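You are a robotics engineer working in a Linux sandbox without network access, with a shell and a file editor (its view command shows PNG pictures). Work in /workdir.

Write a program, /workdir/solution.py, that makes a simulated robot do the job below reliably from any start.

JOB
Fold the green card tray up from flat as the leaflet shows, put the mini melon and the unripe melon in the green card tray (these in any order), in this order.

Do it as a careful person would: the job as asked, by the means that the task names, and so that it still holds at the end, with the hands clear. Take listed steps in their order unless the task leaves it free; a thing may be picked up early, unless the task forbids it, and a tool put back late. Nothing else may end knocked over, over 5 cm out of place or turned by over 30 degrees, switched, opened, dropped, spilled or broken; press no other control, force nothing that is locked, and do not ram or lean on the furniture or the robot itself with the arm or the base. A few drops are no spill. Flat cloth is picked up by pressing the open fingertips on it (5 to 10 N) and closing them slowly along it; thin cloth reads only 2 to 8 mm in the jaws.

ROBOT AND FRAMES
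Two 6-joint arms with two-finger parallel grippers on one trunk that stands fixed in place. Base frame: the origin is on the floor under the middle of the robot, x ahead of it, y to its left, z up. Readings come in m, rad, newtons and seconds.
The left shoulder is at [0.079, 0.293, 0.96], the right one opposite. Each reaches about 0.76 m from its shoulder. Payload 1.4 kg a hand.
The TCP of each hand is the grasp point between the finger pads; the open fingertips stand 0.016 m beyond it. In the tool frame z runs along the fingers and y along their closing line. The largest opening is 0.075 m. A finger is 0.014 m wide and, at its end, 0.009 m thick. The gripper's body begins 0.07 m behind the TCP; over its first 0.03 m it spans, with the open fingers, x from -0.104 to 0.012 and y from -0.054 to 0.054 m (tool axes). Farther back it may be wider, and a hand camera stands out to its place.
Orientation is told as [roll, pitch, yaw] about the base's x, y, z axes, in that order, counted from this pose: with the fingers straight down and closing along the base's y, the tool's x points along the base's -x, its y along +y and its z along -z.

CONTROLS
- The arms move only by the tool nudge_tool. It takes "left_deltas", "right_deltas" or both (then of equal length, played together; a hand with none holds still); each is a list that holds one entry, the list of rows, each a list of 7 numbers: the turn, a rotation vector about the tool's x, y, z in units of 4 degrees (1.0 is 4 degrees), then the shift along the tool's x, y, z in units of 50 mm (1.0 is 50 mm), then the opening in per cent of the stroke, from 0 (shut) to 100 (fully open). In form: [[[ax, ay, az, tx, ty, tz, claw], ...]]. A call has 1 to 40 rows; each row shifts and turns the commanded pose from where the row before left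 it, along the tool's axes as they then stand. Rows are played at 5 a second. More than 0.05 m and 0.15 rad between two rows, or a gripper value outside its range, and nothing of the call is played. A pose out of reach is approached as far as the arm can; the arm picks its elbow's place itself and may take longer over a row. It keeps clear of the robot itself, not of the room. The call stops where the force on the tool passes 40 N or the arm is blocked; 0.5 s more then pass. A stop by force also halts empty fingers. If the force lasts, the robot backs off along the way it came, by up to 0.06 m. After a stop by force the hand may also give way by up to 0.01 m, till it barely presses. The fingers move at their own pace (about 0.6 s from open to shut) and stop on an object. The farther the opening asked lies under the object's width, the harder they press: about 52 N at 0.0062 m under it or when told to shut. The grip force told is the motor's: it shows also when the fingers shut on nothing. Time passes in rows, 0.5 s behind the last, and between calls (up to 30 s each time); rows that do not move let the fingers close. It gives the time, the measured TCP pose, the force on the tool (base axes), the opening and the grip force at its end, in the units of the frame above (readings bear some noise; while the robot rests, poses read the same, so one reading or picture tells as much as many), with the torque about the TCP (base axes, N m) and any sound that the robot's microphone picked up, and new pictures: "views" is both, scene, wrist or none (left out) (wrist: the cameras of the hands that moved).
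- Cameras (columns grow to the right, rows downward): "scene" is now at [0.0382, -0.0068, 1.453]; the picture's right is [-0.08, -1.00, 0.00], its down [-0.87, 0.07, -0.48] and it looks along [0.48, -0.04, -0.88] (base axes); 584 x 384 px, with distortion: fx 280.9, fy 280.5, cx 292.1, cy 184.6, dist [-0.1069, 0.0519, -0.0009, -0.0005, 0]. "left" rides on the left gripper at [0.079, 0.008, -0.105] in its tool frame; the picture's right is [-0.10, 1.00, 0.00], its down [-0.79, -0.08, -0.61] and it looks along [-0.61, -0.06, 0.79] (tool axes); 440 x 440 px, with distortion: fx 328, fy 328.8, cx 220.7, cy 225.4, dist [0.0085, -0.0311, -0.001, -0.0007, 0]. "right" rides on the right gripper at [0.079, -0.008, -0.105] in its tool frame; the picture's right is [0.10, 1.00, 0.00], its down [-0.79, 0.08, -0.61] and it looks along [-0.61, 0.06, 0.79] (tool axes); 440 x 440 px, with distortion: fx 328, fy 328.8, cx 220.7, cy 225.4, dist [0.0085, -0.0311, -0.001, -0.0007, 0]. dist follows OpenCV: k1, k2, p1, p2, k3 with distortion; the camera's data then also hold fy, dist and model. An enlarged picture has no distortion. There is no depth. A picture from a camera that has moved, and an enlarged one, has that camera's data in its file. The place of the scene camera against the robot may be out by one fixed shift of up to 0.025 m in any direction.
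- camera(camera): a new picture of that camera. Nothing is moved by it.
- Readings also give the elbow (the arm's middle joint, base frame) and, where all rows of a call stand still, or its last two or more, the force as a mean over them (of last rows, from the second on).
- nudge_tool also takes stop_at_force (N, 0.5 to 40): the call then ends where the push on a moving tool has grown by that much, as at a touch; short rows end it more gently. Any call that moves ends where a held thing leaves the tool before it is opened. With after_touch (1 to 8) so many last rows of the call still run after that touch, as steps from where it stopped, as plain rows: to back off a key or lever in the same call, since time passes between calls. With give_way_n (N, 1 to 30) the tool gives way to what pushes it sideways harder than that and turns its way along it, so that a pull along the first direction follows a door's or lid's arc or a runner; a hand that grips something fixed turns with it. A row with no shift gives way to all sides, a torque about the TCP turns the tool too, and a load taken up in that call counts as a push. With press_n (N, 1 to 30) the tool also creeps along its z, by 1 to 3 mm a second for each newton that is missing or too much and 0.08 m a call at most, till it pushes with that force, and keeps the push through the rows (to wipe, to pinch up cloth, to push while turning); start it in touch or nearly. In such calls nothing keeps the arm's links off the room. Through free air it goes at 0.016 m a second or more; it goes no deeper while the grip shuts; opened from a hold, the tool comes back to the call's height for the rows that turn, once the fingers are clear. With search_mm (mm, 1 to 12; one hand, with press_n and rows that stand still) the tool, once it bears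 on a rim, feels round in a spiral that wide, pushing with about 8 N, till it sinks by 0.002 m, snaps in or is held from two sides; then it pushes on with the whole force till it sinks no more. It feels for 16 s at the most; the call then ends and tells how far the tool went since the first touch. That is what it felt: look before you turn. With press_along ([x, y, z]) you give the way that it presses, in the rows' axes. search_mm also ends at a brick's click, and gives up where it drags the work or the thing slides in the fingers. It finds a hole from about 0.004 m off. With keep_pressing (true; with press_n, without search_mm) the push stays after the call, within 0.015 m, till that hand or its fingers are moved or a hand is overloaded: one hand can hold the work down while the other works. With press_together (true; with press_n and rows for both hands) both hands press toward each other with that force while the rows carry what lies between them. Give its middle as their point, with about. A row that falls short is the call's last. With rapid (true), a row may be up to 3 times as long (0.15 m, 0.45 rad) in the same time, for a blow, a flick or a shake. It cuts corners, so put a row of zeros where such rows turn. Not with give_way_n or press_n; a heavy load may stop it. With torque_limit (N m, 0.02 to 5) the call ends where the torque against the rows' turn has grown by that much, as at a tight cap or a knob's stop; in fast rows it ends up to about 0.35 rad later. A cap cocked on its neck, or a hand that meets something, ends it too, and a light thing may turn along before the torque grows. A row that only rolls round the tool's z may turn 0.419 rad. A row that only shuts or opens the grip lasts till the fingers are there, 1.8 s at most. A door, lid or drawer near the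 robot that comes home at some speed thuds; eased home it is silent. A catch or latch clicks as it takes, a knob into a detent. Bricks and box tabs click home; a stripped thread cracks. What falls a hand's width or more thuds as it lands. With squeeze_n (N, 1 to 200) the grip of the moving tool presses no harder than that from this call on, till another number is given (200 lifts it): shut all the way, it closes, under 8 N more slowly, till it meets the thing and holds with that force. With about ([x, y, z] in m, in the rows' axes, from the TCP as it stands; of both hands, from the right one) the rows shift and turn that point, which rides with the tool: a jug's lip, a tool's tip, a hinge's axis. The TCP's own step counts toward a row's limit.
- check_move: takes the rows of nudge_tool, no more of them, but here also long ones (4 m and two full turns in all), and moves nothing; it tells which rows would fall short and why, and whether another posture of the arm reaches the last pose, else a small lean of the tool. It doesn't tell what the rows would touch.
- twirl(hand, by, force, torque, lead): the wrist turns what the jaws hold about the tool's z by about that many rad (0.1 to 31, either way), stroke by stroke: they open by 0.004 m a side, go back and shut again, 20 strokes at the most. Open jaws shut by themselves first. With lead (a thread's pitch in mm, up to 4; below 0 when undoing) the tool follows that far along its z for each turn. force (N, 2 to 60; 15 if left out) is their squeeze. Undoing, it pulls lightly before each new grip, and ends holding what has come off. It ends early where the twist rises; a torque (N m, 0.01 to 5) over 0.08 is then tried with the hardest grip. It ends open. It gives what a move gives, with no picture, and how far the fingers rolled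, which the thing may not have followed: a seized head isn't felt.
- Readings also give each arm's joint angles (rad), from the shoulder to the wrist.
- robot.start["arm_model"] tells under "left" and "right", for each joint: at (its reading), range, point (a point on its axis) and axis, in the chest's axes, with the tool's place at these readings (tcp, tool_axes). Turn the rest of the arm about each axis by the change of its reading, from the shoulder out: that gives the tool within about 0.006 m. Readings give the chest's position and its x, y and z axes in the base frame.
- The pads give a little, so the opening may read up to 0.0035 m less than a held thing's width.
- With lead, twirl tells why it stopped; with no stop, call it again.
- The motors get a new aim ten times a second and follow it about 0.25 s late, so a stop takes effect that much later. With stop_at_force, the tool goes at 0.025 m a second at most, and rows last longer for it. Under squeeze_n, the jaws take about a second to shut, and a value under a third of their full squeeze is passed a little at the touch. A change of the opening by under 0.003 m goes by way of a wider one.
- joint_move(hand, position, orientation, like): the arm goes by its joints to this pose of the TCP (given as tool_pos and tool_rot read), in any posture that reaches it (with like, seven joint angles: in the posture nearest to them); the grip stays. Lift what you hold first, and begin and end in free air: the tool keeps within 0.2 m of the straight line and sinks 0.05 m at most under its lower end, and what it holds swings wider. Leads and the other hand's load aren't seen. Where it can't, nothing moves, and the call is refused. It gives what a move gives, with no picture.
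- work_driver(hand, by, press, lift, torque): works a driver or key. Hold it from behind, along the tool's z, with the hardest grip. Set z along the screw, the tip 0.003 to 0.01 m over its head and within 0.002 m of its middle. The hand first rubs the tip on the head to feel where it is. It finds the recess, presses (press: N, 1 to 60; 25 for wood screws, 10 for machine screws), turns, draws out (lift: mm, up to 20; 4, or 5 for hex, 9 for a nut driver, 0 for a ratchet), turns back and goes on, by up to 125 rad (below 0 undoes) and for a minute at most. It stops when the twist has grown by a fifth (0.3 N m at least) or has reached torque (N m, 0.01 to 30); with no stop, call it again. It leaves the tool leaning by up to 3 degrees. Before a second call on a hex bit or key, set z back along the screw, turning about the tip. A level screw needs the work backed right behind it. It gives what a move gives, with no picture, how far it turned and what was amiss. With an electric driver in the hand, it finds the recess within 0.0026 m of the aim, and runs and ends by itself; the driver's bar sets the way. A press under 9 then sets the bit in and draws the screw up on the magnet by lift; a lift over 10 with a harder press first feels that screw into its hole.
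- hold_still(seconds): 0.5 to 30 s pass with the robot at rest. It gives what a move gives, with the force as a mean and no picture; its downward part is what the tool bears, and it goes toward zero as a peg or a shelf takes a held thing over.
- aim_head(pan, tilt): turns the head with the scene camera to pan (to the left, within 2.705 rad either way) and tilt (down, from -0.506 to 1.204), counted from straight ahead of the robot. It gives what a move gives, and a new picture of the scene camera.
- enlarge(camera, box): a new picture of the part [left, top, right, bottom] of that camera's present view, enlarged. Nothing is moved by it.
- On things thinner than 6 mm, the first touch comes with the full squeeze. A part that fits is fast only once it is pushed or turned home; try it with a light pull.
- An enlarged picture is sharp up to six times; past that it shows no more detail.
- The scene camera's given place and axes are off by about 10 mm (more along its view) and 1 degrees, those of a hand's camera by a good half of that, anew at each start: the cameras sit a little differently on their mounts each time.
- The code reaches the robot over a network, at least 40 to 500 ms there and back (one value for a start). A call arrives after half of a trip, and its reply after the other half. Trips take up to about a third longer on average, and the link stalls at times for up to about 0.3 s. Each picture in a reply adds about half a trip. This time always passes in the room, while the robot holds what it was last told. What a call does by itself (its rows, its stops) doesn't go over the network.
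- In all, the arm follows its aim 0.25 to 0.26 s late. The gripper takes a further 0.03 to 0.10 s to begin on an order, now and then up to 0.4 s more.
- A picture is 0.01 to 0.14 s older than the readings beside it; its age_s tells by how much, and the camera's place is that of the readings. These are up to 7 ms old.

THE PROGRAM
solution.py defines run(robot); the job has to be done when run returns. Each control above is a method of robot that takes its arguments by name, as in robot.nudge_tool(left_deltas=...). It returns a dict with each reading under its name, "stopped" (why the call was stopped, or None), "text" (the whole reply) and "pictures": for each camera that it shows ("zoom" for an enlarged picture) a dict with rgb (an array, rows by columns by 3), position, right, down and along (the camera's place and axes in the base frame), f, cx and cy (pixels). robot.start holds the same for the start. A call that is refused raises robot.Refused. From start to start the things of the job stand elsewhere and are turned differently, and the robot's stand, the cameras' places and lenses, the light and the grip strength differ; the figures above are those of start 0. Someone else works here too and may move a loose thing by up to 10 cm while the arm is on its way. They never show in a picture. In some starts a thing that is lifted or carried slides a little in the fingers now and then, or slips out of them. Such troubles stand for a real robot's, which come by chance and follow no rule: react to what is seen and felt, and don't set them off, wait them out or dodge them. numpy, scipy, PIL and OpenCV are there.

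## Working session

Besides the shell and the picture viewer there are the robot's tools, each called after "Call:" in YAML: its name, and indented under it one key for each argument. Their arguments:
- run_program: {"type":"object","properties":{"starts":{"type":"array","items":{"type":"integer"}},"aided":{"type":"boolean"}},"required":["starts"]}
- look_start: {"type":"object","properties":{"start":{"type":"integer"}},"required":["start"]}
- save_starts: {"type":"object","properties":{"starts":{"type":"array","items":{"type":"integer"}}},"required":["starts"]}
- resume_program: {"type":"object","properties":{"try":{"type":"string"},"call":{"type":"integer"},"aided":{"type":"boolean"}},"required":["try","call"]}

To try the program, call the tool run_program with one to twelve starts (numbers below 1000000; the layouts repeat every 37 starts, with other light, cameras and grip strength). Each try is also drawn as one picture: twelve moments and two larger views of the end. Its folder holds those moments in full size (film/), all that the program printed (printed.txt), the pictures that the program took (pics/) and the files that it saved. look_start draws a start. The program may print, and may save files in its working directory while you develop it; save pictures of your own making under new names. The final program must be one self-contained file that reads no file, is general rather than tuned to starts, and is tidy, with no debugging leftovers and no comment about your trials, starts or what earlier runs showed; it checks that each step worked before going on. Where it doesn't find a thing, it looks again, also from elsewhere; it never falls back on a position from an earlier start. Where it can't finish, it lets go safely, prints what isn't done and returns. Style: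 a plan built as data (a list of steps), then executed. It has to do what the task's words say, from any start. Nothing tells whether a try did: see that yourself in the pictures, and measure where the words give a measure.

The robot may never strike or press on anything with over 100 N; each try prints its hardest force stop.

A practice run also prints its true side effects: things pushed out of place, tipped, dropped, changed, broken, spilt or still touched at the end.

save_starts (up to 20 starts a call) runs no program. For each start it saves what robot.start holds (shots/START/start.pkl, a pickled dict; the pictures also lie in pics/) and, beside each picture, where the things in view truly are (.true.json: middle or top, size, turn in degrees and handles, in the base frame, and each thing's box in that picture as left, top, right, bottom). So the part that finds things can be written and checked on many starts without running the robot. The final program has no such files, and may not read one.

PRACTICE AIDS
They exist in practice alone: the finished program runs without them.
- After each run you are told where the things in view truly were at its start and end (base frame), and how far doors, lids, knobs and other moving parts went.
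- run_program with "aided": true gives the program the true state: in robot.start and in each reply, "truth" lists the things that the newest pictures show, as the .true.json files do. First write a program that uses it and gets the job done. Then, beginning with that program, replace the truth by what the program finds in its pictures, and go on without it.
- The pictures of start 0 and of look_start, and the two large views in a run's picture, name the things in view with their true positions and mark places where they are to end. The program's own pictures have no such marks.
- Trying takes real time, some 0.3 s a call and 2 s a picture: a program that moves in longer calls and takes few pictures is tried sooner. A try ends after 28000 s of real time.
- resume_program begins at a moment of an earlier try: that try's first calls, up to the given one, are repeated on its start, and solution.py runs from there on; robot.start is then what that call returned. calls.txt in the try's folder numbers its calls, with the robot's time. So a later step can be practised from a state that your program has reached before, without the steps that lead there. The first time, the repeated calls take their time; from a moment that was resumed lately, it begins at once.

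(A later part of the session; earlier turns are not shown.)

```bash
cd /workdir && sed -n 231,442p src/d_plan.py
```

```text
        path.append(Waypoint(hinge + outward * (out + CARD / 2) + UP * max(height, 0.0), -outward,
                             outward * -np.interp(t, [0, 0.15, 0.6], [2, 4.5, 2.5])))
    return Stroke(path, outward, NO_SHIFT, [(0.2, 0), (0.08, 0), (-0.05, 0.2), (-0.18, 0.7)],
                  both_ways((0, 0), (0.2, 0.1), (0.4, 0.5)), LEADING_ROLLS,
                  [tray, tray.folded({("outer", end): last[0], ("inner", end): last[1]})],
                  (("outer", end), ("strip", end), ("inner", end)), toll=lambda R: 6 * np.maximum(overhang(R, -outward) - 0.03, 0) ** 2)


def roll_path(tray, end):
    """With open jaws: one finger rolls the inner wall over the ears and most of the way down, the other backs the outer wall."""
    outward, hinge, path = tray.way(end, 0), tray.at(end * HALF_LENGTH, 0), []
    first = tray.angles["outer", end], tray.angles["inner", end]
    standing = np.radians(92), max(first[1], np.radians(35))
    for outer, inner in np.vstack([np.linspace(first, standing, 8, endpoint=False), np.linspace(standing, np.radians([90, ROLLED]), 21)]):
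        start, rising, _, _ = tray.folded({("outer", end): outer, ("inner", end): inner}).panels()["inner", end]
        slope = outer + inner
        face = outward * np.sin(slope) - UP * np.cos(slope)
        point = start + rising * INNER + face * CARD / 2 - (UP if slope < np.pi / 2 else rising) * 0.016
        if slope > np.pi:
            point = point - outward * FINGER_THICKNESS - rising * np.interp(np.degrees(slope), [200, 242], [FINGER_THICKNESS, -0.003])
        span = (hinge - point) @ outward + CARD / 2 + np.interp(slope, np.radians([120, 192, 215]), [0.1, 0.04, 0])
        path.append(Pinch(point, -outward, -face * np.interp(slope, [sum(first), 2.0, 3.3, 3.8], [0, 3, 5, 0]), span))
    return path


def straddle_path(tray, end):
    """For a flap that has been rolled before: the jaws come down astride it, the outer finger stands it up,
    and the inner one draws the free edge down by friction."""
    outward, hinge = tray.way(end, 0), tray.at(end * HALF_LENGTH, 0)
    first_outer, first_inner = tray.angles["outer", end], tray.angles["inner", end]

    def extent(outer, inner):
        """How far outward the top of the outer wall and the free edge are, and how high that edge."""
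        start, rising, _, _ = tray.folded({("outer", end): outer, ("inner", end): inner}).panels()["inner", end]
        edge = start + rising * INNER - hinge
        return OUTER * np.cos(outer) + CARD / 2, edge @ outward - CARD / 2, edge[2]

    def jaws(outside, inside, height):
        return Grip(hinge + outward * (outside + inside) / 2 + UP * (height + FINGERTIP[2]), opening=outside - inside)

    top, edge, _ = extent(first_outer, first_inner)
    opening, edge_height = min(top - edge + 0.028, FULL_OPENING), extent(np.pi / 2, first_inner)[2]
    heights = [np.clip(edge_height - 0.013, 0.024, OUTER * np.sin(outer) - 0.009) for outer in (first_outer, np.pi / 2)]
    path = [jaws((top + edge + opening) / 2, (top + edge - opening) / 2, heights[0])]
    for outer, height in np.linspace((first_outer, heights[0]), (np.radians(92), heights[1]), 6)[1:]:
        path.append(jaws(top := extent(outer, first_inner)[0], top - opening, height))
    for inner in np.arange(first_inner, np.radians(ROLLED - 8), 0.09):
        top, edge, height = extent(np.pi / 2, inner)
        path += [jaws(top, edge + 0.005, max(height - edge_height + heights[1], 0.012))] * (1 + 2 * (inner == first_inner))
    return path + [jaws(CARD / 2, -0.028, 0.024)] * 2


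def flap_roll(tray, end):
    afresh = tray.degrees("inner", end) < ROLLED_BEFORE
    return Stroke((roll_path if afresh else straddle_path)(tray, end), tray.way(end, 0), NO_SHIFT,
                  both_ways((0, 0), (0.1 if afresh else 0.06, 0.6)), both_ways((0, 0), (0.17, 0.1), (0.34, 0.5)),
                  [(90, 0), (270, 0)], [tray.folded({("outer", end): np.pi / 2, ("inner", end): np.pi})],
                  (("outer", end), ("strip", end), ("inner", end), ("ear", end, -1), ("ear", end, 1)))


def melon_grasp(melon, arm, short, like=None):
    """The jaws close across a melon. The hand leans, and stops short of its middle, as far as the reach requires."""
    axis, outward = heading(melon.yaw), unit((melon.centre - ARM_BASE[arm]) * [1, 1, 0])
    path = [Grasp(melon.centre + UP * 0.002, opening=opening, short=short + more, axis=axis)
            for more, opening in (*((more, FULL_OPENING) for more in (0.1, 0.055, 0.028, 0)), (0, 0))]

    def toll(R):
        return (R[..., 1] @ axis / 0.4) ** 2 + (short / 0.012) ** 2 + (0 if like is None else 5 * (3 - (R * like).sum((1, 2))))

    return Stroke(path, outward, NO_SHIFT, [(-np.tan(tilt), tilt ** 2) for tilt in np.radians([0, 12, 22, 30, 36, 41, 45, 48, 51, 54, 57, 60])],
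                  both_ways((0, 0), (0.25, 0.1), (0.5, 0.4)), [(roll, 0) for roll in range(0, 360, 12)], [], toll=toll, slack=0.0005)


def melon_roll(melon, arm):
    """A melon that is too far for a good grip is rolled nearer under the shut fingertips."""
    across = heading(melon.yaw + np.pi / 2)
    across = across * np.sign(across @ (melon.centre - ARM_BASE[arm]))
    path = [Waypoint(melon.centre + across * out + UP * (MELON_WIDE + up), force=-UP * push)
            for out, up, push in ((0.007, 0.018, 0), (0.007, -0.001, 1), (0.007, -0.001, 3), (-0.014, 0, 3), (-0.035, -0.002, 3), (-0.035, 0.02, 0))]
    return Stroke(path, unit((melon.centre - ARM_BASE[arm]) * [1, 1, 0]), NO_SHIFT, [(-np.tan(tilt), tilt) for tilt in np.radians(np.arange(30, 77, 4))],
                  [(0, 0)], [(90, 0), (180, 0), (270, 0)], [], slack=0.002)


def melon_lay(tray, melon, held, cost):
    """A held melon is laid about level, where and as it is to lie."""
    path = [Grip(melon.centre, opening=held.width + 0.014, short=held.short + more) for more in (0.05, 0)]
    leans = [(-np.tan(held.pitch + tilt), toll) for tilt, toll in both_ways((0, 0), (0.2, 0.2), (0.4, 0.7), (0.6, 1.5)) if abs(held.pitch + tilt) < 1.2]
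    return Stroke(path, heading(melon.yaw), [(np.zeros(3), cost)], leans, both_ways((0, 0), (0.2, 0.3)), [(0, 0)], [tray], margin=0.008, slack=0.008)


@dataclass
class Held:
    """A melon in the jaws: how far beyond the TCP it is, and the pitch of its long axis from the tool's x toward z."""
    name: str
    arm: str
    width: float
    short: float
    pitch: float


@dataclass
class Leaflet:
    """The leaflet, leaning back from the middle of its foot."""
    foot: np.ndarray
    back: np.ndarray

    def room_for(self, balls):
        d = balls[..., :3] - self.foot
        behind, beside, height = d @ self.back, np.abs(d @ np.cross(UP, self.back)) - 0.21, d[..., 2]
        before = np.maximum.reduce([height * 0.588 - behind * 0.809, height - 0.265, behind - 0.2, -behind])
        return np.where(np.minimum(before, beside) > 0, np.hypot(before, beside), np.maximum(before, beside)) - balls[..., 3]


@dataclass
class Melon:
    """A melon's middle, and the direction of its long axis."""
    centre: np.ndarray
    yaw: float

    def balls(self, count=3):
        along = np.linspace(-1, 1, count)
        radii = MELON_WIDE - 0.0015 * along ** 2
        return np.column_stack([self.centre + each(along * (MELON_LONG - radii[0])) * heading(self.yaw), radii])

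    def room_for(self, balls):
        return np.min([length(balls[..., :3] - own[:3]) - own[3] for own in self.balls()], 0) - balls[..., 3]


@dataclass
class Ground:
    """What a melon lies on, for fingertips that may just graze it."""
    height: float

    def room_for(self, balls):
        return 2 * (balls[..., 2] - balls[..., 3] - self.height)


def room_in_scene(balls, obstacles):
    """The least gap of an arm to the table, the robot's shoulder plate and the things that stand about."""
    body, hand = balls[..., FINGERS_END:, :], balls[..., :HAND_END + 6, :]
    plate = length(hand[..., :3] - np.clip(hand[..., :3], *SHOULDER_PLATE)) - hand[..., 3] - 0.015
    gaps = [body[..., 2] - body[..., 3] - TABLE, plate, *(thing.room_for(balls) for thing in obstacles)]
    return np.min([gap.min(-1) for gap in gaps], 0)


class Postures:
    """All the ways in which an arm can do a stroke, the cheapest first; tight spots add to the cost."""

    def __init__(self, arm, stroke, obstacles):
        R, shift, cost = stroke.options()
        self.arm, self.path = arm, stroke.path
        self.keys = [self.path[i] for i in np.unique(np.linspace(0, len(self.path) - 1, 5).round().astype(int))]
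        poses = [key.pose(R).shifted(shift) for key in self.keys]
        q = np.stack([joints_for(arm, pose) for pose in poses], 1)
        aims = np.stack([pushing_joints(arm, pose, key.force) for pose, key in zip(poses, self.keys)], 1)
        above = np.stack([joints_for(arm, poses[i].shifted(UP * up - self.keys[i].lead * 0.015)) for i, up in ((-1, 0.04), (0, 0.04), (0, 0.085))], 1)
        above[:, 2] = np.where(np.isnan(above[:, 2]).any(1)[:, None], above[:, 1], above[:, 2])
        room = joint_room(np.hstack([q, aims, above[:, :2]])).min(1)
        openings = np.stack([pose.opening for pose in poses + poses[:1] * 2], 1)
        R, shift, cost, q, aims, openings, room = (values[room > 0.03] for values in (R, shift, cost, q, np.hstack([aims, above[:, 1:]]), openings, room))
        balls = arm_balls(arm, q, openings[:, :-2])
        clear = room_in_scene(balls, obstacles).min(1)
        card = np.ones(len(cost))
        for tray in stroke.trays:
            card = np.minimum(card, tray.room_for(balls[..., :HAND_END, :], ("floor", *stroke.touches)).min((1, 2)))
        cost += 4 * np.maximum(0.25 - room, 0) + 50 * np.maximum(0.03 - clear, 0) + 100 * np.maximum(stroke.margin - card, 0)
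        cost += np.interp(spare_reach(q).min(1) / stroke.slack, [0.15, 0.6, 1.3], [3, 0.8, 0])
        order = [i for i in np.argsort(cost) if clear[i] > 0.008 and card[i] > stroke.margin - 0.006]
        self.R, self.shift, self.cost = R[order], shift[order], cost[order]
        self.balls = arm_balls(arm, aims[order], openings[order])

    def __len__(self):
        return len(self.cost)

    def __getitem__(self, i):
        return Posture(self.arm, self.R[i], self.shift[i], self.path)

    def best_beside(self, spots, balls, costs, gap=ARM_GAP):
        """The best of these postures beside any of some arms that hold the tray at spots, as (cost, hold, posture).
        Twisting the tray about the spot costs, and so does crowding: the two balls that come nearest in the best pair
        so far are tried on all pairs, till the best one has no nearer balls."""
        twist = np.max([np.abs(np.cross(key.point + self.shift - spots[:, None], key.force)[..., 2]) for key in self.keys], 0)
        costs, own = each(costs) + self.cost + 3 * twist ** 2, self.balls.reshape(len(self), -1, 4)
        spare = np.full(costs.shape, 0.014)
        while (spare > 0).any():
            totals = np.where(spare > 0, costs + 30 * (0.014 - spare), np.inf)
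            hold, posture = np.unravel_index(totals.argmin(), totals.shape)
            gaps = ball_gaps(balls[hold], own[posture]) - gap
            if gaps.min() > spare[hold, posture] - 1e-4:
                return totals[hold, posture], hold, posture
            theirs, ours = np.unravel_index(gaps.argmin(), gaps.shape)
            spare = np.minimum(spare, ball_gaps(balls[:, theirs], own[:, ours]) - gap)
        return np.inf, None, None


def plan_hold(holding, stroke, obstacles):
    """The cost of the best way for one arm to hold the tray while the other does a stroke, and that hold."""
    best = np.inf, None
    for arm in ARMS:
        if (postures := Postures(arm, stroke, obstacles)) and postures.cost[0] < best[0] and (holds := Postures(OTHER[arm], holding, obstacles)):
            cost, index, _ = postures.best_beside(holds.path[0].point + holds.shift, holds.balls[:, 0], holds.cost)
            if cost < best[0]:
                best = cost, holds[index]
    return best


def plan_alone(choices, obstacles):
    """The cost of the best of some (arm, stroke) choices, for an arm that works alone, and its posture."""
    options = [postures for arm, stroke in choices if (postures := Postures(arm, stroke, obstacles))]
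    return min(((postures.cost[0], postures[0]) for postures in options), key=lambda option: option[0], default=(np.inf, None))
```

```bash
cd /workdir && sed -n 1,300p src/f_steps.py
```

```text
# ------------------------------------------------------------------ doing the steps

PIN_FORCE, DRAG_FORCE, FOLD_FORCE, RIM_FORCE = 6, 10, 16, 18
LIGHT_SQUEEZE, MELON_SQUEEZE, FULL_SQUEEZE = 14, 22, 200
TAB_SQUEEZES = [(FULL_SQUEEZE, 14, 14), (24, 12, 16), (FULL_SQUEEZE, 8, 14), (FULL_SQUEEZE, 16, 12), (34, 10, 16)]  # a pinch, then two slides
CREASE_SECONDS, LOOKOUT, PIVOT = 8, 0.15, 0.095
ALL_WAYS = unit(np.array([way for way in product((-1, 0, 1), (-1, 0, 1), (0, 1)) if any(way)]))
PARKED = {arm: np.array([swing, -0.05, 1.45, 1.4, np.pi / 2, 0.0]) for arm, swing in zip(ARMS, (-0.4, 0.05))}


class Moved(StepFailed):
    """A thing is no longer where the stroke was planned for."""


def parked(arm, swing=None):
    """A pose high up and out of the way. The right arm stays in front of its shoulder: the table may end at a wall there."""
    return chain(arm, PARKED[arm] if swing is None else np.array([swing, *PARKED[arm][1:]]), FULL_OPENING)[0]


class Job:
    """What is known of the table, and the actions of which the steps are made."""

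    def __init__(self, robot):
        self.rig = Rig(robot)
        self.eyes = Eyes(self.rig)
        self.tray, self.leaflet, self.melons, self.support = None, None, {}, None
        self.holder, self.hold_force, self.held = None, 0, None
        self.clicks, self.grips, self.rolls = Counter(), Counter(), Counter()

    def obstacles(self, but=None):
        return [self.leaflet, *(melon for name, melon in self.melons.items() if name != but)]

    # ---- looking

    def sweep(self, arm, swings=(0.05, 0.4, 0.75)):
        """A hand's views of the table from high above it, and its poses for them."""
        views, poses = [], []
        for swing in swings:
            self.travel(arm, parked(arm, swing))
            views.append(self.eyes.hand(arm))
            poses.append(self.rig.pose(arm))
        self.travel(arm, parked(arm))
        return views, poses

    def park(self, arms=ARMS):
        for arm in sorted(arms, key=lambda arm: -self.rig.pose(arm).tip[2]):
            if length(self.rig.pose(arm).p - parked(arm).p) > 0.02 and not self.holds(arm):
                self.travel(arm, parked(arm))

    def survey(self):
        """Finds the tray, the leaflet and the melons."""
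        for arm in ARMS:
            self.rise(arm, 0.12)
        self.park()
        for swings in ((0.05, 0.4, 0.75), (0.2, 0.55, 0.9)):
            arms, hands = zip(*((arm, view) for arm in ARMS for view in self.eyes.learn_mount(arm, *self.sweep(arm, swings))))
            if seen := self.eyes.calibrate(arms, hands):
                break
        else:
            raise StepFailed("the flat tray is not seen")
        views = [self.eyes.scene(), *seen.views[1:]]
        self.tray, self.leaflet = seen.tray, find_leaflet(views)
        self.note_melons(views)
        foot = [self.leaflet.foot + np.cross(UP, self.leaflet.back) * 0.2 * side for side in SIDES]
        rests = [melon.centre + heading(angle) * 0.04 for melon in self.melons.values() for angle in np.arange(8) * np.pi / 4]
        behind = [self.tray.at(end * 0.1, HALF_WIDTH + WALL + 0.04) for end in SIDES]
        self.support = cv2.convexHull(np.float32([*self.tray.corners(), *behind, *foot, *rests])[:, :2].copy())

    def inland(self, point):
        """How far a point lies within the part of the table that is known to be there: all between the things on it."""
        return cv2.pointPolygonTest(self.support, numbers(point[:2]), True)

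    def note_melons(self, views):
        """Notes each melon as the surest of these views shows it, and tells which were seen."""
        sights = sorted(((share / (0.005 + view.doubt[3] * length(melon.centre - view.position)), name, melon) for view in views
                         for name, (melon, share) in find_melons(view).items()), key=lambda sight: sight[0])
        seen = {name: melon for _, name, melon in sights}
        self.melons.update(seen)
        return set(seen)

    def find_melon(self, name):
        """Looks for a melon with the arms out of the way: by the scene camera, then by each hand."""
        self.melons.pop(name, None)
        self.park()
        if name not in self.note_melons([self.eyes.scene()]) and not any(name in self.note_melons(self.sweep(arm)[0]) for arm in ARMS):
            raise StepFailed(f"the {name} is not seen")

    def look(self, arms, creases=(), search=False):
        """Brings the tray up to date; gives how far these hands truly are from where they read."""
        seen = self.eyes.sight(self.tray, arms, creases, search)
        if seen.share < 0.4:
            raise StepFailed("the tray is not seen clearly")
        self.tray = seen.tray
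        return [view.error[:3] for view in seen.views[1:]]

    def lookout(self, arm, pose):
        """The pose above this one from which the hand's camera sees the most, as far as the other arm leaves room."""
        way = raised(arm, joints_for(arm, pose), TABLE + LOOKOUT)
        clear = [*(self.room_at(arm, np.array(way), FULL_OPENING)[2:] > 0.012), False]
        return chain(arm, way[min(1 + clear.index(False), len(way) - 1)], FULL_OPENING)[0]

    def line_up(self, posture, stroke_of):
        """Looks at the tray from above a stroke, and fits the posture to where the hand sees it."""
        arm, planned = posture.arm, self.tray
        lookout = self.lookout(arm, posture.pose(0))
        if self.held:
            self.travel(arm, lookout.opened(0.0), 0.13)
        else:
            self.travel(arm, lookout)
        error, = self.look([arm])
        if self.tray.distance_to(planned) > 0.02:
            raise Moved("the tray has moved")
        if not self.held:
            self.rig.move(arm, [lookout.opened(float(posture.pose(0).opening))] * 2)
        return replace(posture, shift=posture.shift - error, path=stroke_of(self.tray).path)

    def look_back(self, arm, creases=(), search=False):
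        """Looks at the tray from above the place where a hand has just worked."""
        self.travel(arm, self.lookout(arm, self.rig.pose(arm)).opened(self.rig.told[arm].opening))
        self.look([arm], creases, search)

    # ---- getting about

    def room_at(self, arm, q, opening):
        """An arm's least gap, at each of these joint angles, to the other arm and the things that stand about."""
        balls = arm_balls(arm, q, opening)
        return np.minimum(gap_between(balls, self.rig.balls(OTHER[arm])) - 0.022, room_in_scene(balls, self.obstacles() if self.leaflet else []))

    def room_over_tray(self, arm, q, opening):
        return self.tray.room_for(arm_balls(arm, q, opening)).min(-1) - 0.01 if self.tray else np.ones(q.shape[:-1])

    def way_out(self, arm, q, opening):
        """Joint angles on the way from a tight spot into free air, each step the one that gains the most room."""
        way, best = [q], -np.inf
        while len(way) < 14:
            options = joints_for(arm, chain(arm, way[-1])[0].shifted(0.015 * ALL_WAYS))
            options = np.vstack([options, way[-1] + 0.04 * np.eye(6)[:3], way[-1] - 0.04 * np.eye(6)[:3]])
            options = options[joint_room(options) >= min(joint_room(q), 0.03)]
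            merit = sum(-np.exp(-room(arm, options, opening) / 0.01) for room in (self.room_at, self.room_over_tray))
            if not len(options) or merit.max() <= best or best > -0.003:
                break
            way.append(options[merit.argmax()])
            best = merit.max()
        return way

    def travel(self, arm, goal, least_height=0.0):
        """Brings a hand through free air to a pose, by the first of several ways that keeps clear of everything."""
        rig = self.rig
        rig.resettle(arm)
        start, best, most = rig.told[arm], None, -np.inf
        opening = max(rig.pose(arm).opening, goal.opening)
        ends = rig.joints(arm), joints_for(arm, goal)
        if joint_room(ends[1]) < -0.02:
            raise StepFailed(f"a pose is out of the {arm} arm's reach")
        enough = min(0.015, *self.room_at(arm, np.array(ends), opening) - 0.002)
        for tight, share, height in product((False, True), (0, 0.5, 1), (least_height, 0.16, 0.23, 0.3)):
            if not share and height == least_height:
                exits = [self.way_out(arm, q, opening) if tight else [q] for q in ends]
            out, back = (way[:-1] + raised(arm, way[-1], TABLE + height) for way in exits)
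            middle = (out[-1] + back[-1]) / 2
            across = [out[-1], *([middle + share * (PARKED[arm] - middle)] if share else []), back[-1]]
            way = joint_way([*out[:-1], *across, *back[-2::-1]])
            room = min(self.room_at(arm, way, opening).min(), self.room_over_tray(arm, joint_way(across), opening).min())
            if room > most:
                best, most = way, room
            if room >= enough:
                break
        if most < min(enough, 0.002):
            self.note(f"NOWAY {most:.3f} {enough:.3f} {self.room_at(arm, np.array(ends), opening)} {np.round(ends, 2).tolist()} {rig.joints(OTHER[arm]).round(2)}", arm)
            raise StepFailed(f"the {arm} arm has no clear way")
        openings = np.linspace(start.opening, goal.opening, len(best))
        rig.move(arm, [chain(arm, q, opening)[0] for q, opening in zip(best[1:-1], openings[1:])] + [goal])
        if rig.astray(arm) and length(rig.pose(arm).p - goal.p) < 0.04:
            rig.resettle(arm)
            rig.move(arm, [goal])
        if length(rig.pose(arm).p - goal.p) > 0.015:
            raise StepFailed(f"the {arm} hand did not get where it was sent")

    def descend(self, arm, goal):
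        """From a lookout, straight down to a pose."""
        way = raised(arm, joints_for(arm, goal), self.rig.told[arm].tip[2] - 0.03)
        if joint_room(way[0]) < -0.02:
            raise StepFailed(f"a pose is out of the {arm} arm's reach")
        self.rig.move(arm, [chain(arm, q, goal.opening)[0] for q in way[::-1]])
        if length(self.rig.pose(arm).p - goal.p) > 0.012:
            raise StepFailed(f"the {arm} hand did not get down to its place")

    def rise(self, arm, by):
        """Straight up, as far as the other arm leaves room."""
        pose, opening = self.rig.pose(arm), self.rig.told[arm].opening
        way = np.array(raised(arm, self.rig.joints(arm), pose.tip[2] + by))
        gaps = gap_between(arm_balls(arm, way, opening), self.rig.balls(OTHER[arm]))
        count = [*(gaps[1:] > min(gaps[0], ARM_GAP - 0.01)), False].index(False)
        self.rig.move(arm, [chain(arm, q, opening)[0] for q in way[1:count + 1]], step=0.02)

    def make_way(self, arm, poses, gap=0.1):
        """Takes the other arm off if it is near one of these poses of a hand, or the way up from them."""
        other = OTHER[arm]
        way = np.array([q for pose in poses for q in raised(arm, joints_for(arm, pose), TABLE + LOOKOUT)])
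        if gap_between(arm_balls(arm, way, FULL_OPENING), self.rig.balls(other)).min() < gap:
            self.park([other])

    def let_go(self):
        if arm := self.holder:
            self.make_way(arm, [self.rig.pose(arm)], 0.07)
            self.holder = None
            self.rise(arm, 0.09)

    def back_off(self):
        """After trouble: frees both hands, the upper one first, and takes them out of the way, but for one with a melon."""
        rig, self.holder = self.rig, None
        arms = sorted(ARMS, key=lambda arm: -rig.pose(arm).tip[2])
        for arm in arms:
            pose = rig.pose(arm)
            rig.told[arm] = pose.opened(0.0 if self.holds(arm) else min(pose.opening + 0.015 * (pose.opening > 0.001), FULL_OPENING))
            rig.unsure.add(arm)
            with suppress(StepFailed):
                rig.move(arm, [rig.told[arm]] * 2)
                self.rise(arm, TABLE + 0.12 - pose.tip[2])
        for arm in arms * 2:
            with suppress(StepFailed):
                self.park([arm])

    # ---- a place at which the arms can work

    def effort(self, steps, tray, limit=np.inf):
        """The cost of doing the steps in turn, beginning with this tray, the first counting most; it gives up above the limit."""
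        total = 0.0
        for number, step in enumerate(steps):
            stroke = step.stroke(tray)
            total += min(plan_hold(step.hold(tray, stroke.trays), stroke, self.obstacles())[0], 7) ** 2 / (1 + number)
            if total > limit:
                break
            tray = tray.folded({crease: np.radians(angle) for crease, angle in step.result.items()})
        return total

    def may_stand(self, tray):
        """Whether the middle of the floor lies where there is surely table, and the card keeps clear of the other things."""
        if any(self.inland(tray.at(end * 0.1, side * 0.03)) < 0 for end, side in product(SIDES, SIDES)):
            return False
        rooms = []
        for share in (0, 0.5, 1):
            corners = np.pad(self.tray.toward(tray, share).corners(), ((0, 0), (0, 1)))
            rooms.append(min(thing.room_for(corners).min() - 0.025 * (thing is not self.leaflet) for thing in self.obstacles()))
        return min(rooms) >= min(rooms[0], 0.02) - 0.002

    def handles(self):
        return [side for side in SIDES if self.tray.degrees("wall", side) > 70]

    def better_place(self, steps):
        """If the arms cannot do the first of these steps well where the tray is, a better place for all of them."""
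        tray, goal = self.tray, None
        if (first := self.effort(steps[:1], tray)) < 2.7 ** 2:
            return None
        least = self.effort(steps, tray) - 3
        grid, handy = np.arange(-0.18, 0.19, 0.03), PLACE_FOR_ENDS if len(self.handles()) == 2 else PLACE_FOR_WALLS
        spins = np.radians(np.arange(-60, 61, 10) if self.handles() else [-45, -25, 0, 25, 45])
        places = [Tray(tray.x + x, tray.y + y, tray.yaw + spin, tray.angles) for x, y, spin in product(grid, grid, spins)]
        places.sort(key=lambda place: place.distance_to(handy) + 0.5 * place.distance_to(tray))
        better = (place for place in islice(filter(self.moves_to, places), 120) if self.effort(steps[:1], place) < first - 1)
        for place in islice(better, 20):
            toll = 20 * place.distance_to(tray) + len(self.moves_to(place)) - 1
            if (effort := self.effort(steps, place, least - toll) + toll) < least:
                least, goal = effort, place
        return goal

    def moves_to(self, goal):
        """The moves, if there are any, that take the tray to a place. A flat tray is first slid, then swung."""
        spin = goal.yaw - self.tray.yaw
        if not self.may_stand(goal):
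            return []
        if self.handles() or not spin:
            return [partial(self.drag, goal)]
        for pivot in (PIVOT, -PIVOT):
            start = goal.swung(pivot, -spin)
            if self.may_stand(start) and self.effort([swing_step(pivot, spin)], start) < 3 ** 2:
                return [partial(self.drag, start), partial(self.swing, pivot, spin)]
        return []

    def make_room(self, steps):
        for _ in range(3):
            if not (goal := self.better_place(steps)):
                return
            for move in self.moves_to(goal):
                move()

    def slide(self, posture):
        """Presses the fingertips on the floor and takes them along a stroke."""
        rig, arm, poses = self.rig, posture.arm, [posture.pose(index) for index in range(len(posture.path))]
        self.descend(arm, poses[0].shifted(UP * 0.016))
        rig.move(arm, [poses[0].shifted(-UP * 0.002)], step=0.009)
        rig.play(arm, [pose.shifted(-UP * 0.002) for pose in [poses[0]] * 4 + poses], step=0.012,
                 press_n=DRAG_FORCE, press_along=numbers(-posture.R[2]))
        rig.unsure.add(arm)
        self.rise(arm, 0.04)

    def swing(self, pivot, spin):
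        """Turns the flat tray about one end of its floor."""
        self.let_go()
        self.slide(posture := self.get_set(swing_step(pivot, spin)))
```

```bash
cd /workdir && sed -n 301,600p src/f_steps.py
```

```text
        self.tray = self.tray.swung(pivot, spin)
        self.look_back(posture.arm, search=True)
        self.let_go()

    def drag(self, goal):
        """Slides the tray to a place, or as far toward it as one arm can."""
        rig, handles = self.rig, self.handles()
        if self.tray.distance_to(goal) < 0.015:
            return
        self.let_go()
        for share in (1, 0.6, 0.3):
            near = self.tray.toward(goal, share)
            makers = [partial(wall_carry, goal=near, side=side) for side in handles] or [partial(floor_drag, goal=near)]
            (_, posture), maker = min(((plan_alone([(arm, maker(self.tray)) for arm in ARMS], self.obstacles()), maker) for maker in makers),
                                      key=lambda option: option[0][0])
            if posture:
                break
        else:
            raise StepFailed("no arm can slide the tray")
        self.make_way(posture.arm, posture.ends())
        arm, posture = posture.arm, self.line_up(posture, maker)
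        if handles:
            poses = [posture.pose(index) for index in range(len(posture.path))]
            self.descend(arm, poses[0])
            rig.move(arm, [poses[0].opened(0.0)] * 3, squeeze_n=LIGHT_SQUEEZE)
            rig.move(arm, [pose.opened(0.0) for pose in poses], step=0.015)
            rig.move(arm, [poses[-1]] * 2, squeeze_n=FULL_SQUEEZE)
            self.rise(arm, 0.04)
        else:
            self.slide(posture)
        self.tray = near
        self.look_back(arm, search=True)

    # ---- folding

    def beside_holder(self, stroke):
        """The cost of the free arm's best posture for a stroke, and that posture."""
        if not (postures := Postures(OTHER[self.holder], stroke, self.obstacles())):
            return np.inf, None
        cost, _, index = postures.best_beside(self.rig.pose(self.holder).tip[None], self.rig.balls(self.holder)[None], [0], ARM_GAP - 0.007)
        return cost, None if index is None else postures[index]

    def get_set(self, step):
        """Sees that one hand holds the tray down for a step, and lines the other up above its stroke."""
        rig, stroke = self.rig, step.stroke(self.tray)
        cost, hold = plan_hold(step.hold(self.tray, stroke.trays), stroke, self.obstacles())
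        if not self.holder or not self.beside_holder(stroke)[0] < cost + 0.6:
            self.let_go()
            if hold is None:
                raise StepFailed("the arms cannot reach that part of the tray")
            self.make_way(hold.arm, hold.ends())
            pose = replace(self.line_up(hold, lambda tray: step.hold(tray, [])), shift=hold.shift).pose(0)
            self.descend(hold.arm, pose.shifted(UP * 0.016))
            rig.move(hold.arm, [pose.shifted(-UP * 0.002)], step=0.009)
            self.holder, self.hold_force = hold.arm, 0
        if step.hold_force != self.hold_force:
            rig.bear_down(self.holder, step.hold_force)
            self.hold_force = step.hold_force
        _, posture = self.beside_holder(step.stroke(self.tray))
        if posture is None:
            raise StepFailed("the free arm finds no posture for its stroke")
        return self.line_up(posture, step.stroke)

    def set_before(self, posture):
        """Sets the fingertips a little before the start of a stroke. One that starts near the table is fitted
        to its felt height; gives that posture, and whether the table was felt."""
        first = posture.path[0]
        start = posture.pose(0).shifted(-first.lead * 0.014)
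        if first.point[2] > TABLE + 0.005:
            self.descend(posture.arm, start)
            return posture, False
        self.descend(posture.arm, start.shifted(UP * 0.016))
        start = start.shifted(UP * (TABLE - first.point[2]))
        height = self.rig.touch_down(posture.arm, start, 0.009)
        return posture.shifted(UP * (height - start.p[2] if height else 0)), bool(height)

    def push_through(self, step, spare=0, **options):
        """Runs a step's stroke, but for so many waypoints at its end."""
        posture, _ = self.set_before(self.get_set(step))
        arm, first, start = posture.arm, posture.path[0], posture.pose(0)
        run_up = [pushing(arm, start.shifted(first.lead * 0.014 * (t - 1)), first.force * t) for t in (0.33, 0.67)]
        self.expect(step)
        self.rig.move(arm, run_up + posture.aims()[:len(posture.path) - spare], **options)
        self.note("pushed", arm)
        return posture

    def expect(self, step):
        self.tray = self.tray.folded({crease: np.radians(angle) for crease, angle in step.result.items()})

    def withdraw(self, step, arm, way, **options):
        """Takes the hand off the card, and looks what has become of it."""
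        self.rig.move(arm, way, step=0.015, **options)
        self.look_back(arm, step.creases())

    def lift_edge(self, step):
        """Where no table is felt the fingertips go lower; if its edge then was in their way, the tray is slid from it."""
        posture, on_table = self.set_before(self.get_set(step))
        posture = posture if on_table else posture.shifted(-UP * 0.006)
        rig, arm, lead, start = self.rig, posture.arm, posture.path[0].lead, posture.pose(0)
        rig.move(arm, [pushing(arm, start.shifted(-lead * before), lead * push - UP * down)
                       for before, push, down in [(0.009, 1, 2), (0.004, 3, 2), (0, 5, 3), (0, 8, 3), (0, 10, 3), (0, 10, 1)]])
        beyond = lead @ (rig.pose(arm).tip - start.tip)
        self.note(f"at edge {beyond * 1e3:.0f} dz {posture.shift[2] * 1e3:.0f} {on_table}", arm)
        if beyond < 0.02:
            self.expect(step)
            rig.move(arm, posture.shifted(lead * max(beyond - 0.002, 0)).aims())
            self.note("lifted", arm)
        here = Pose(rig.pose(arm).p, posture.R)
        self.withdraw(step, arm, [here.shifted(UP * 0.004), here.shifted(UP * 0.012 - lead * 0.036)])
        if not on_table and not step.done(self):
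            places = (replace(self.tray, x=self.tray.x + by * lead[0], y=self.tray.y + by * lead[1]) for by in (0.035, -0.03))
            if goal := next(filter(self.may_stand, places), None):
                self.drag(goal)

    def fold_wall(self, step):
        """The wall is taken on until its ears bear on the flaps, and held there so that the crease takes a set."""
        posture = self.push_through(step, SPARE_WAYPOINTS)
        rig, arm, out, last = self.rig, posture.arm, -posture.path[0].lead, -SPARE_WAYPOINTS - 1
        while last < -1 and rig.load(arm) < FOLD_FORCE:
            last += 1
            rig.move(arm, [posture.aims()[last]])
        self.note(f"pushed {last}", arm)
        rig.wait(CREASE_SECONDS)
        self.withdraw(step, arm, [posture.pose(last).shifted(UP * up + out * off) for up, off in ((0.015, 0.012), (0.035, 0.035), (0.06, 0.05))])

    def turn_ear(self, step):
        posture = self.push_through(step)
        self.rig.wait(CREASE_SECONDS)
        inward = posture.path[-1].lead
        self.withdraw(step, posture.arm, [posture.pose(index) for index in range(len(posture.path) - 1, -1, -2) if posture.path[index].lead @ inward > 0])

    def nudge(self, step):
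        posture = self.push_through(step)
        self.withdraw(step, posture.arm, [posture.pose(0).shifted(-posture.path[0].lead * 0.012)])

    def raise_flap(self, step):
        posture = self.push_through(step)
        self.rig.wait(CREASE_SECONDS)
        out = -posture.path[0].lead
        self.withdraw(step, posture.arm, [posture.pose(-1).shifted(UP * up + out * off) for up, off in ((0.01, 0.04), (0.035, 0.06))])

    def roll_flap(self, step):
        """Rolls the inner wall down. Then the holding hand lets go, so that the tray can settle between the jaws."""
        rig, out = self.rig, self.tray.way(step.end, 0)
        afresh = self.tray.degrees("inner", step.end) < ROLLED_BEFORE
        posture = self.push_through(step, squeeze_n=FULL_SQUEEZE if afresh else LIGHT_SQUEEZE)
        arm, last, holder, self.holder = posture.arm, posture.pose(-1), self.holder, None
        rig.play(holder, [rig.told[holder].shifted(UP * 0.02)], step=0.007)
        self.seat_tabs(step.end, arm, last.shifted(out * (last.opening - 0.008) / 2).opened(0.0))
        home, here = self.clicks[step.end] > 0, rig.pose(arm).p
        clear = Pose(here, last.R, 0.035) if home else Pose(here + out * 0.008, last.R, FULL_OPENING)
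        rig.move(arm, [clear] * 4, squeeze_n=FULL_SQUEEZE)
        rig.move(arm, [clear.shifted(UP * 0.07)], step=0.015)
        if home:
            rim = Pose(np.array([*here[:2], last.p[2] + TABLE + OUTER + CARD - last.tip[2] + posture.shift[2]]), last.R)
            self.press_rim(step.end, arm, rim)
        self.look_back(arm, () if home else step.creases())

    def seat_tabs(self, end, arm, shut):
        """A hard pinch lifts the tabs over the floor and brings them above their slots; a light one, slid down, draws
        them in. The slots are narrow, so this is tried with several squeezes, till the tabs click."""
        rig, before, inward = self.rig, self.rig.clicks - self.clicks[end], self.tray.way(-end, 0)
        for attempt, (pinch, *slides) in enumerate(TAB_SQUEEZES):
            if attempt:
                rig.play(arm, [Pose(rig.pose(arm).p, shut.R, 0.018)] * 3 + [shut.opened(0.018)])
            raised_a_little = shut.shifted(UP * 0.003)
            rig.play(arm, [raised_a_little.shifted(inward * 0.004 * (not attempt))] * 2 + [raised_a_little] * 3, squeeze_n=pinch)
            self.note("pinched", arm)
            for squeeze, depth in zip(slides, (0.008, 0.012)):
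                rig.play(arm, [rig.told[arm]] * 3 + [shut.shifted(-UP * depth)] * 3, step=0.003, squeeze_n=squeeze)
                self.note("pressed", arm)
                self.clicks[end] = rig.clicks - before
                if self.clicks[end] >= 2:
                    return

    def press_rim(self, end, arm, rim):
        """Presses on the top of an end wall, to drive its tabs all the way down."""
        rig, before, above = self.rig, self.rig.clicks, rim.shifted(UP * 0.024)
        rig.move(arm, [above] * 4)
        rig.play(arm, [rim, *[pushing(arm, rim, -UP * RIM_FORCE)] * 4], step=0.006)
        self.note("pressed rim", arm)
        rig.move(arm, [above], step=0.012)
        self.clicks[end] += rig.clicks - before

    # ---- the melons

    def holds(self, arm):
        """Whether a hand has a melon in its jaws."""
        if self.held and self.rig.pose(self.held.arm).opening < 0.035:
            self.held = None
        return bool(self.held) and self.held.arm == arm

    def carries(self, name):
        return any(map(self.holds, ARMS)) and self.held.name == name

    def in_tray(self, name):
        return name in self.melons and (np.abs(self.tray.local(self.melons[name].centre)) < [HALF_LENGTH - 0.02, HALF_WIDTH - 0.012, 0.055]).all()

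    def as_read(self, name, arm):
        """A melon where a hand's readings would have it."""
        return replace(self.melons[name], centre=self.melons[name].centre - self.eyes.hand_error(arm))

    def plan_grasp(self, name, arms, like=None):
        choices = [(arm, melon_grasp(self.as_read(name, arm), arm, short, like)) for arm in arms for short in (0, 0.006, 0.01, 0.014, 0.019, 0.025)]
        ground = Ground(self.as_read(name, arms[0]).centre[2] - 0.031)
        return plan_alone(choices, [ground, self.tray, *self.obstacles(but=name)])[1]

    def look_closely(self, name, arm, within, retreat):
        """Looks at a melon with the hand's camera; if it is not about where it was, the hand goes back."""
        planned = self.melons[name]
        if name not in self.note_melons([self.eyes.hand(arm)]) or length(self.melons[name].centre - planned.centre) > within:
            self.rig.move(arm, [retreat], step=0.015)
            raise Moved(f"the {name} is not where it was")

    def roll_nearer(self, name):
        """Rolls a melon a little toward the arm that reaches it best; tells whether one does."""
        def plan(arms):
            return plan_alone([(arm, melon_roll(self.as_read(name, arm), arm)) for arm in arms], [self.tray, *self.obstacles(but=name)])[1]

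        if not (posture := plan(ARMS)):
            return False
        arm, above = posture.arm, posture.pose(0)
        lookout = above.shifted(-above.R[:, 2] * 0.05).opened(FULL_OPENING)
        self.travel(arm, lookout)
        self.look_closely(name, arm, 0.04, lookout)
        self.rig.move(arm, [lookout.opened(0.0)] * 3)
        self.rig.move(arm, (plan([arm]) or posture).aims(), step=0.006)
        self.note("rolled", arm)
        self.rig.move(arm, [lookout], step=0.02)
        return True

    def pick_melon(self, step):
        """Closes in on a melon in stages, looking at it anew at each. After a failed grip it asks for a deeper one."""
        rig, name = self.rig, step.melon
        self.let_go()
        self.find_melon(name)
        if self.in_tray(name):
            return
        posture = self.plan_grasp(name, ARMS)
        if (not posture or posture.path[-1].short > (0.012 if self.grips[name] else 0.016)) and self.rolls[name] < 3 and self.roll_nearer(name):
            self.rolls[name] += 1
            raise Moved(f"the {name} has been rolled")
        if not posture:
            raise StepFailed(f"no hand can reach the {name}")
        arm = posture.arm
        self.travel(arm, posture.pose(0))
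        for stage in (1, 2, 3):
            self.look_closely(name, arm, 0.06 / stage, posture.pose(0))
            posture = self.plan_grasp(name, [arm], posture.R) or posture
            lag = rig.told[arm].p - rig.pose(arm).p
            rig.move(arm, [posture.pose(index).shifted(lag) for index in (stage - 1, stage)], step=0.01)
            self.note(f"stage {stage} lag {(lag * 1e3).round()} now {((posture.pose(stage).p - rig.pose(arm).p) @ posture.R * 1e3).round()}", arm)
        self.grips[name] += 1
        if length(posture.pose(3).p - rig.pose(arm).p) > 0.011:
            rig.move(arm, [posture.pose(1)], step=0.01)
            raise StepFailed(f"the fingers did not get round the {name}")
        grip = posture.pose(-1).shifted(lag)
        rig.move(arm, [grip], step=0.002)
        rig.move(arm, [grip.opened(0.0)] * 5, squeeze_n=MELON_SQUEEZE)
        axis = heading(self.melons.pop(name).yaw) @ posture.R
        self.held = Held(name, arm, rig.pose(arm).opening, posture.path[-1].short, np.arctan(axis[2] / axis[0]))
        self.note("gripped", arm)
        self.rise(arm, 0.05)
        self.note("risen", arm)

    def lay_melon(self, step):
        """Sets the held melon down on the tray's floor, and looks whether it lies there."""
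        rig, held, arm = self.rig, self.held, self.held.arm

        def stroke(tray, u, spin):
            melon = Melon(tray.at(u, 0, CARD + MELON_WIDE + 0.003), tray.yaw + spin)
            room = min([tray.room_for(melon.balls(), ["floor"]).min(), *(thing.room_for(melon.balls()).min() for thing in self.obstacles())])
            return melon_lay(tray, melon, held, 100 * max(0.02 - room, 0) + 20 * (room < 0.002))

        makers = [partial(stroke, u=u, spin=spin) for u in (-0.075, -0.055, 0.055, 0.075) for spin in np.arange(12) * np.pi / 6]
        (_, posture), maker = min(((plan_alone([(arm, maker(self.tray))], self.obstacles()), maker) for maker in makers),
                                  key=lambda option: option[0][0])
        if posture is None:
            raise StepFailed("the hand cannot get into the tray")
        self.make_way(arm, posture.ends())
        posture = self.line_up(posture, maker)
        pose = posture.pose(-1)
        self.descend(arm, pose.shifted(UP * 0.025).opened(0.0))
        height = rig.touch_down(arm, pose.opened(0.0), 0.018)
        posture = posture.shifted(UP * ((height or rig.pose(arm).p[2]) - pose.p[2]))
        self.note(f"laid {posture.shift[2] * 1e3:.0f}", arm)
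        pose = posture.pose(-1)
        rig.move(arm, [pose.opened(0.0)] + [pose.opened(held.width + more) for more in (0.004, 0.008, 0.014)], squeeze_n=FULL_SQUEEZE)
        self.held = None
        rig.move(arm, [posture.pose(0)], step=0.012)
        self.look_back(arm)
        self.find_melon(held.name)
```

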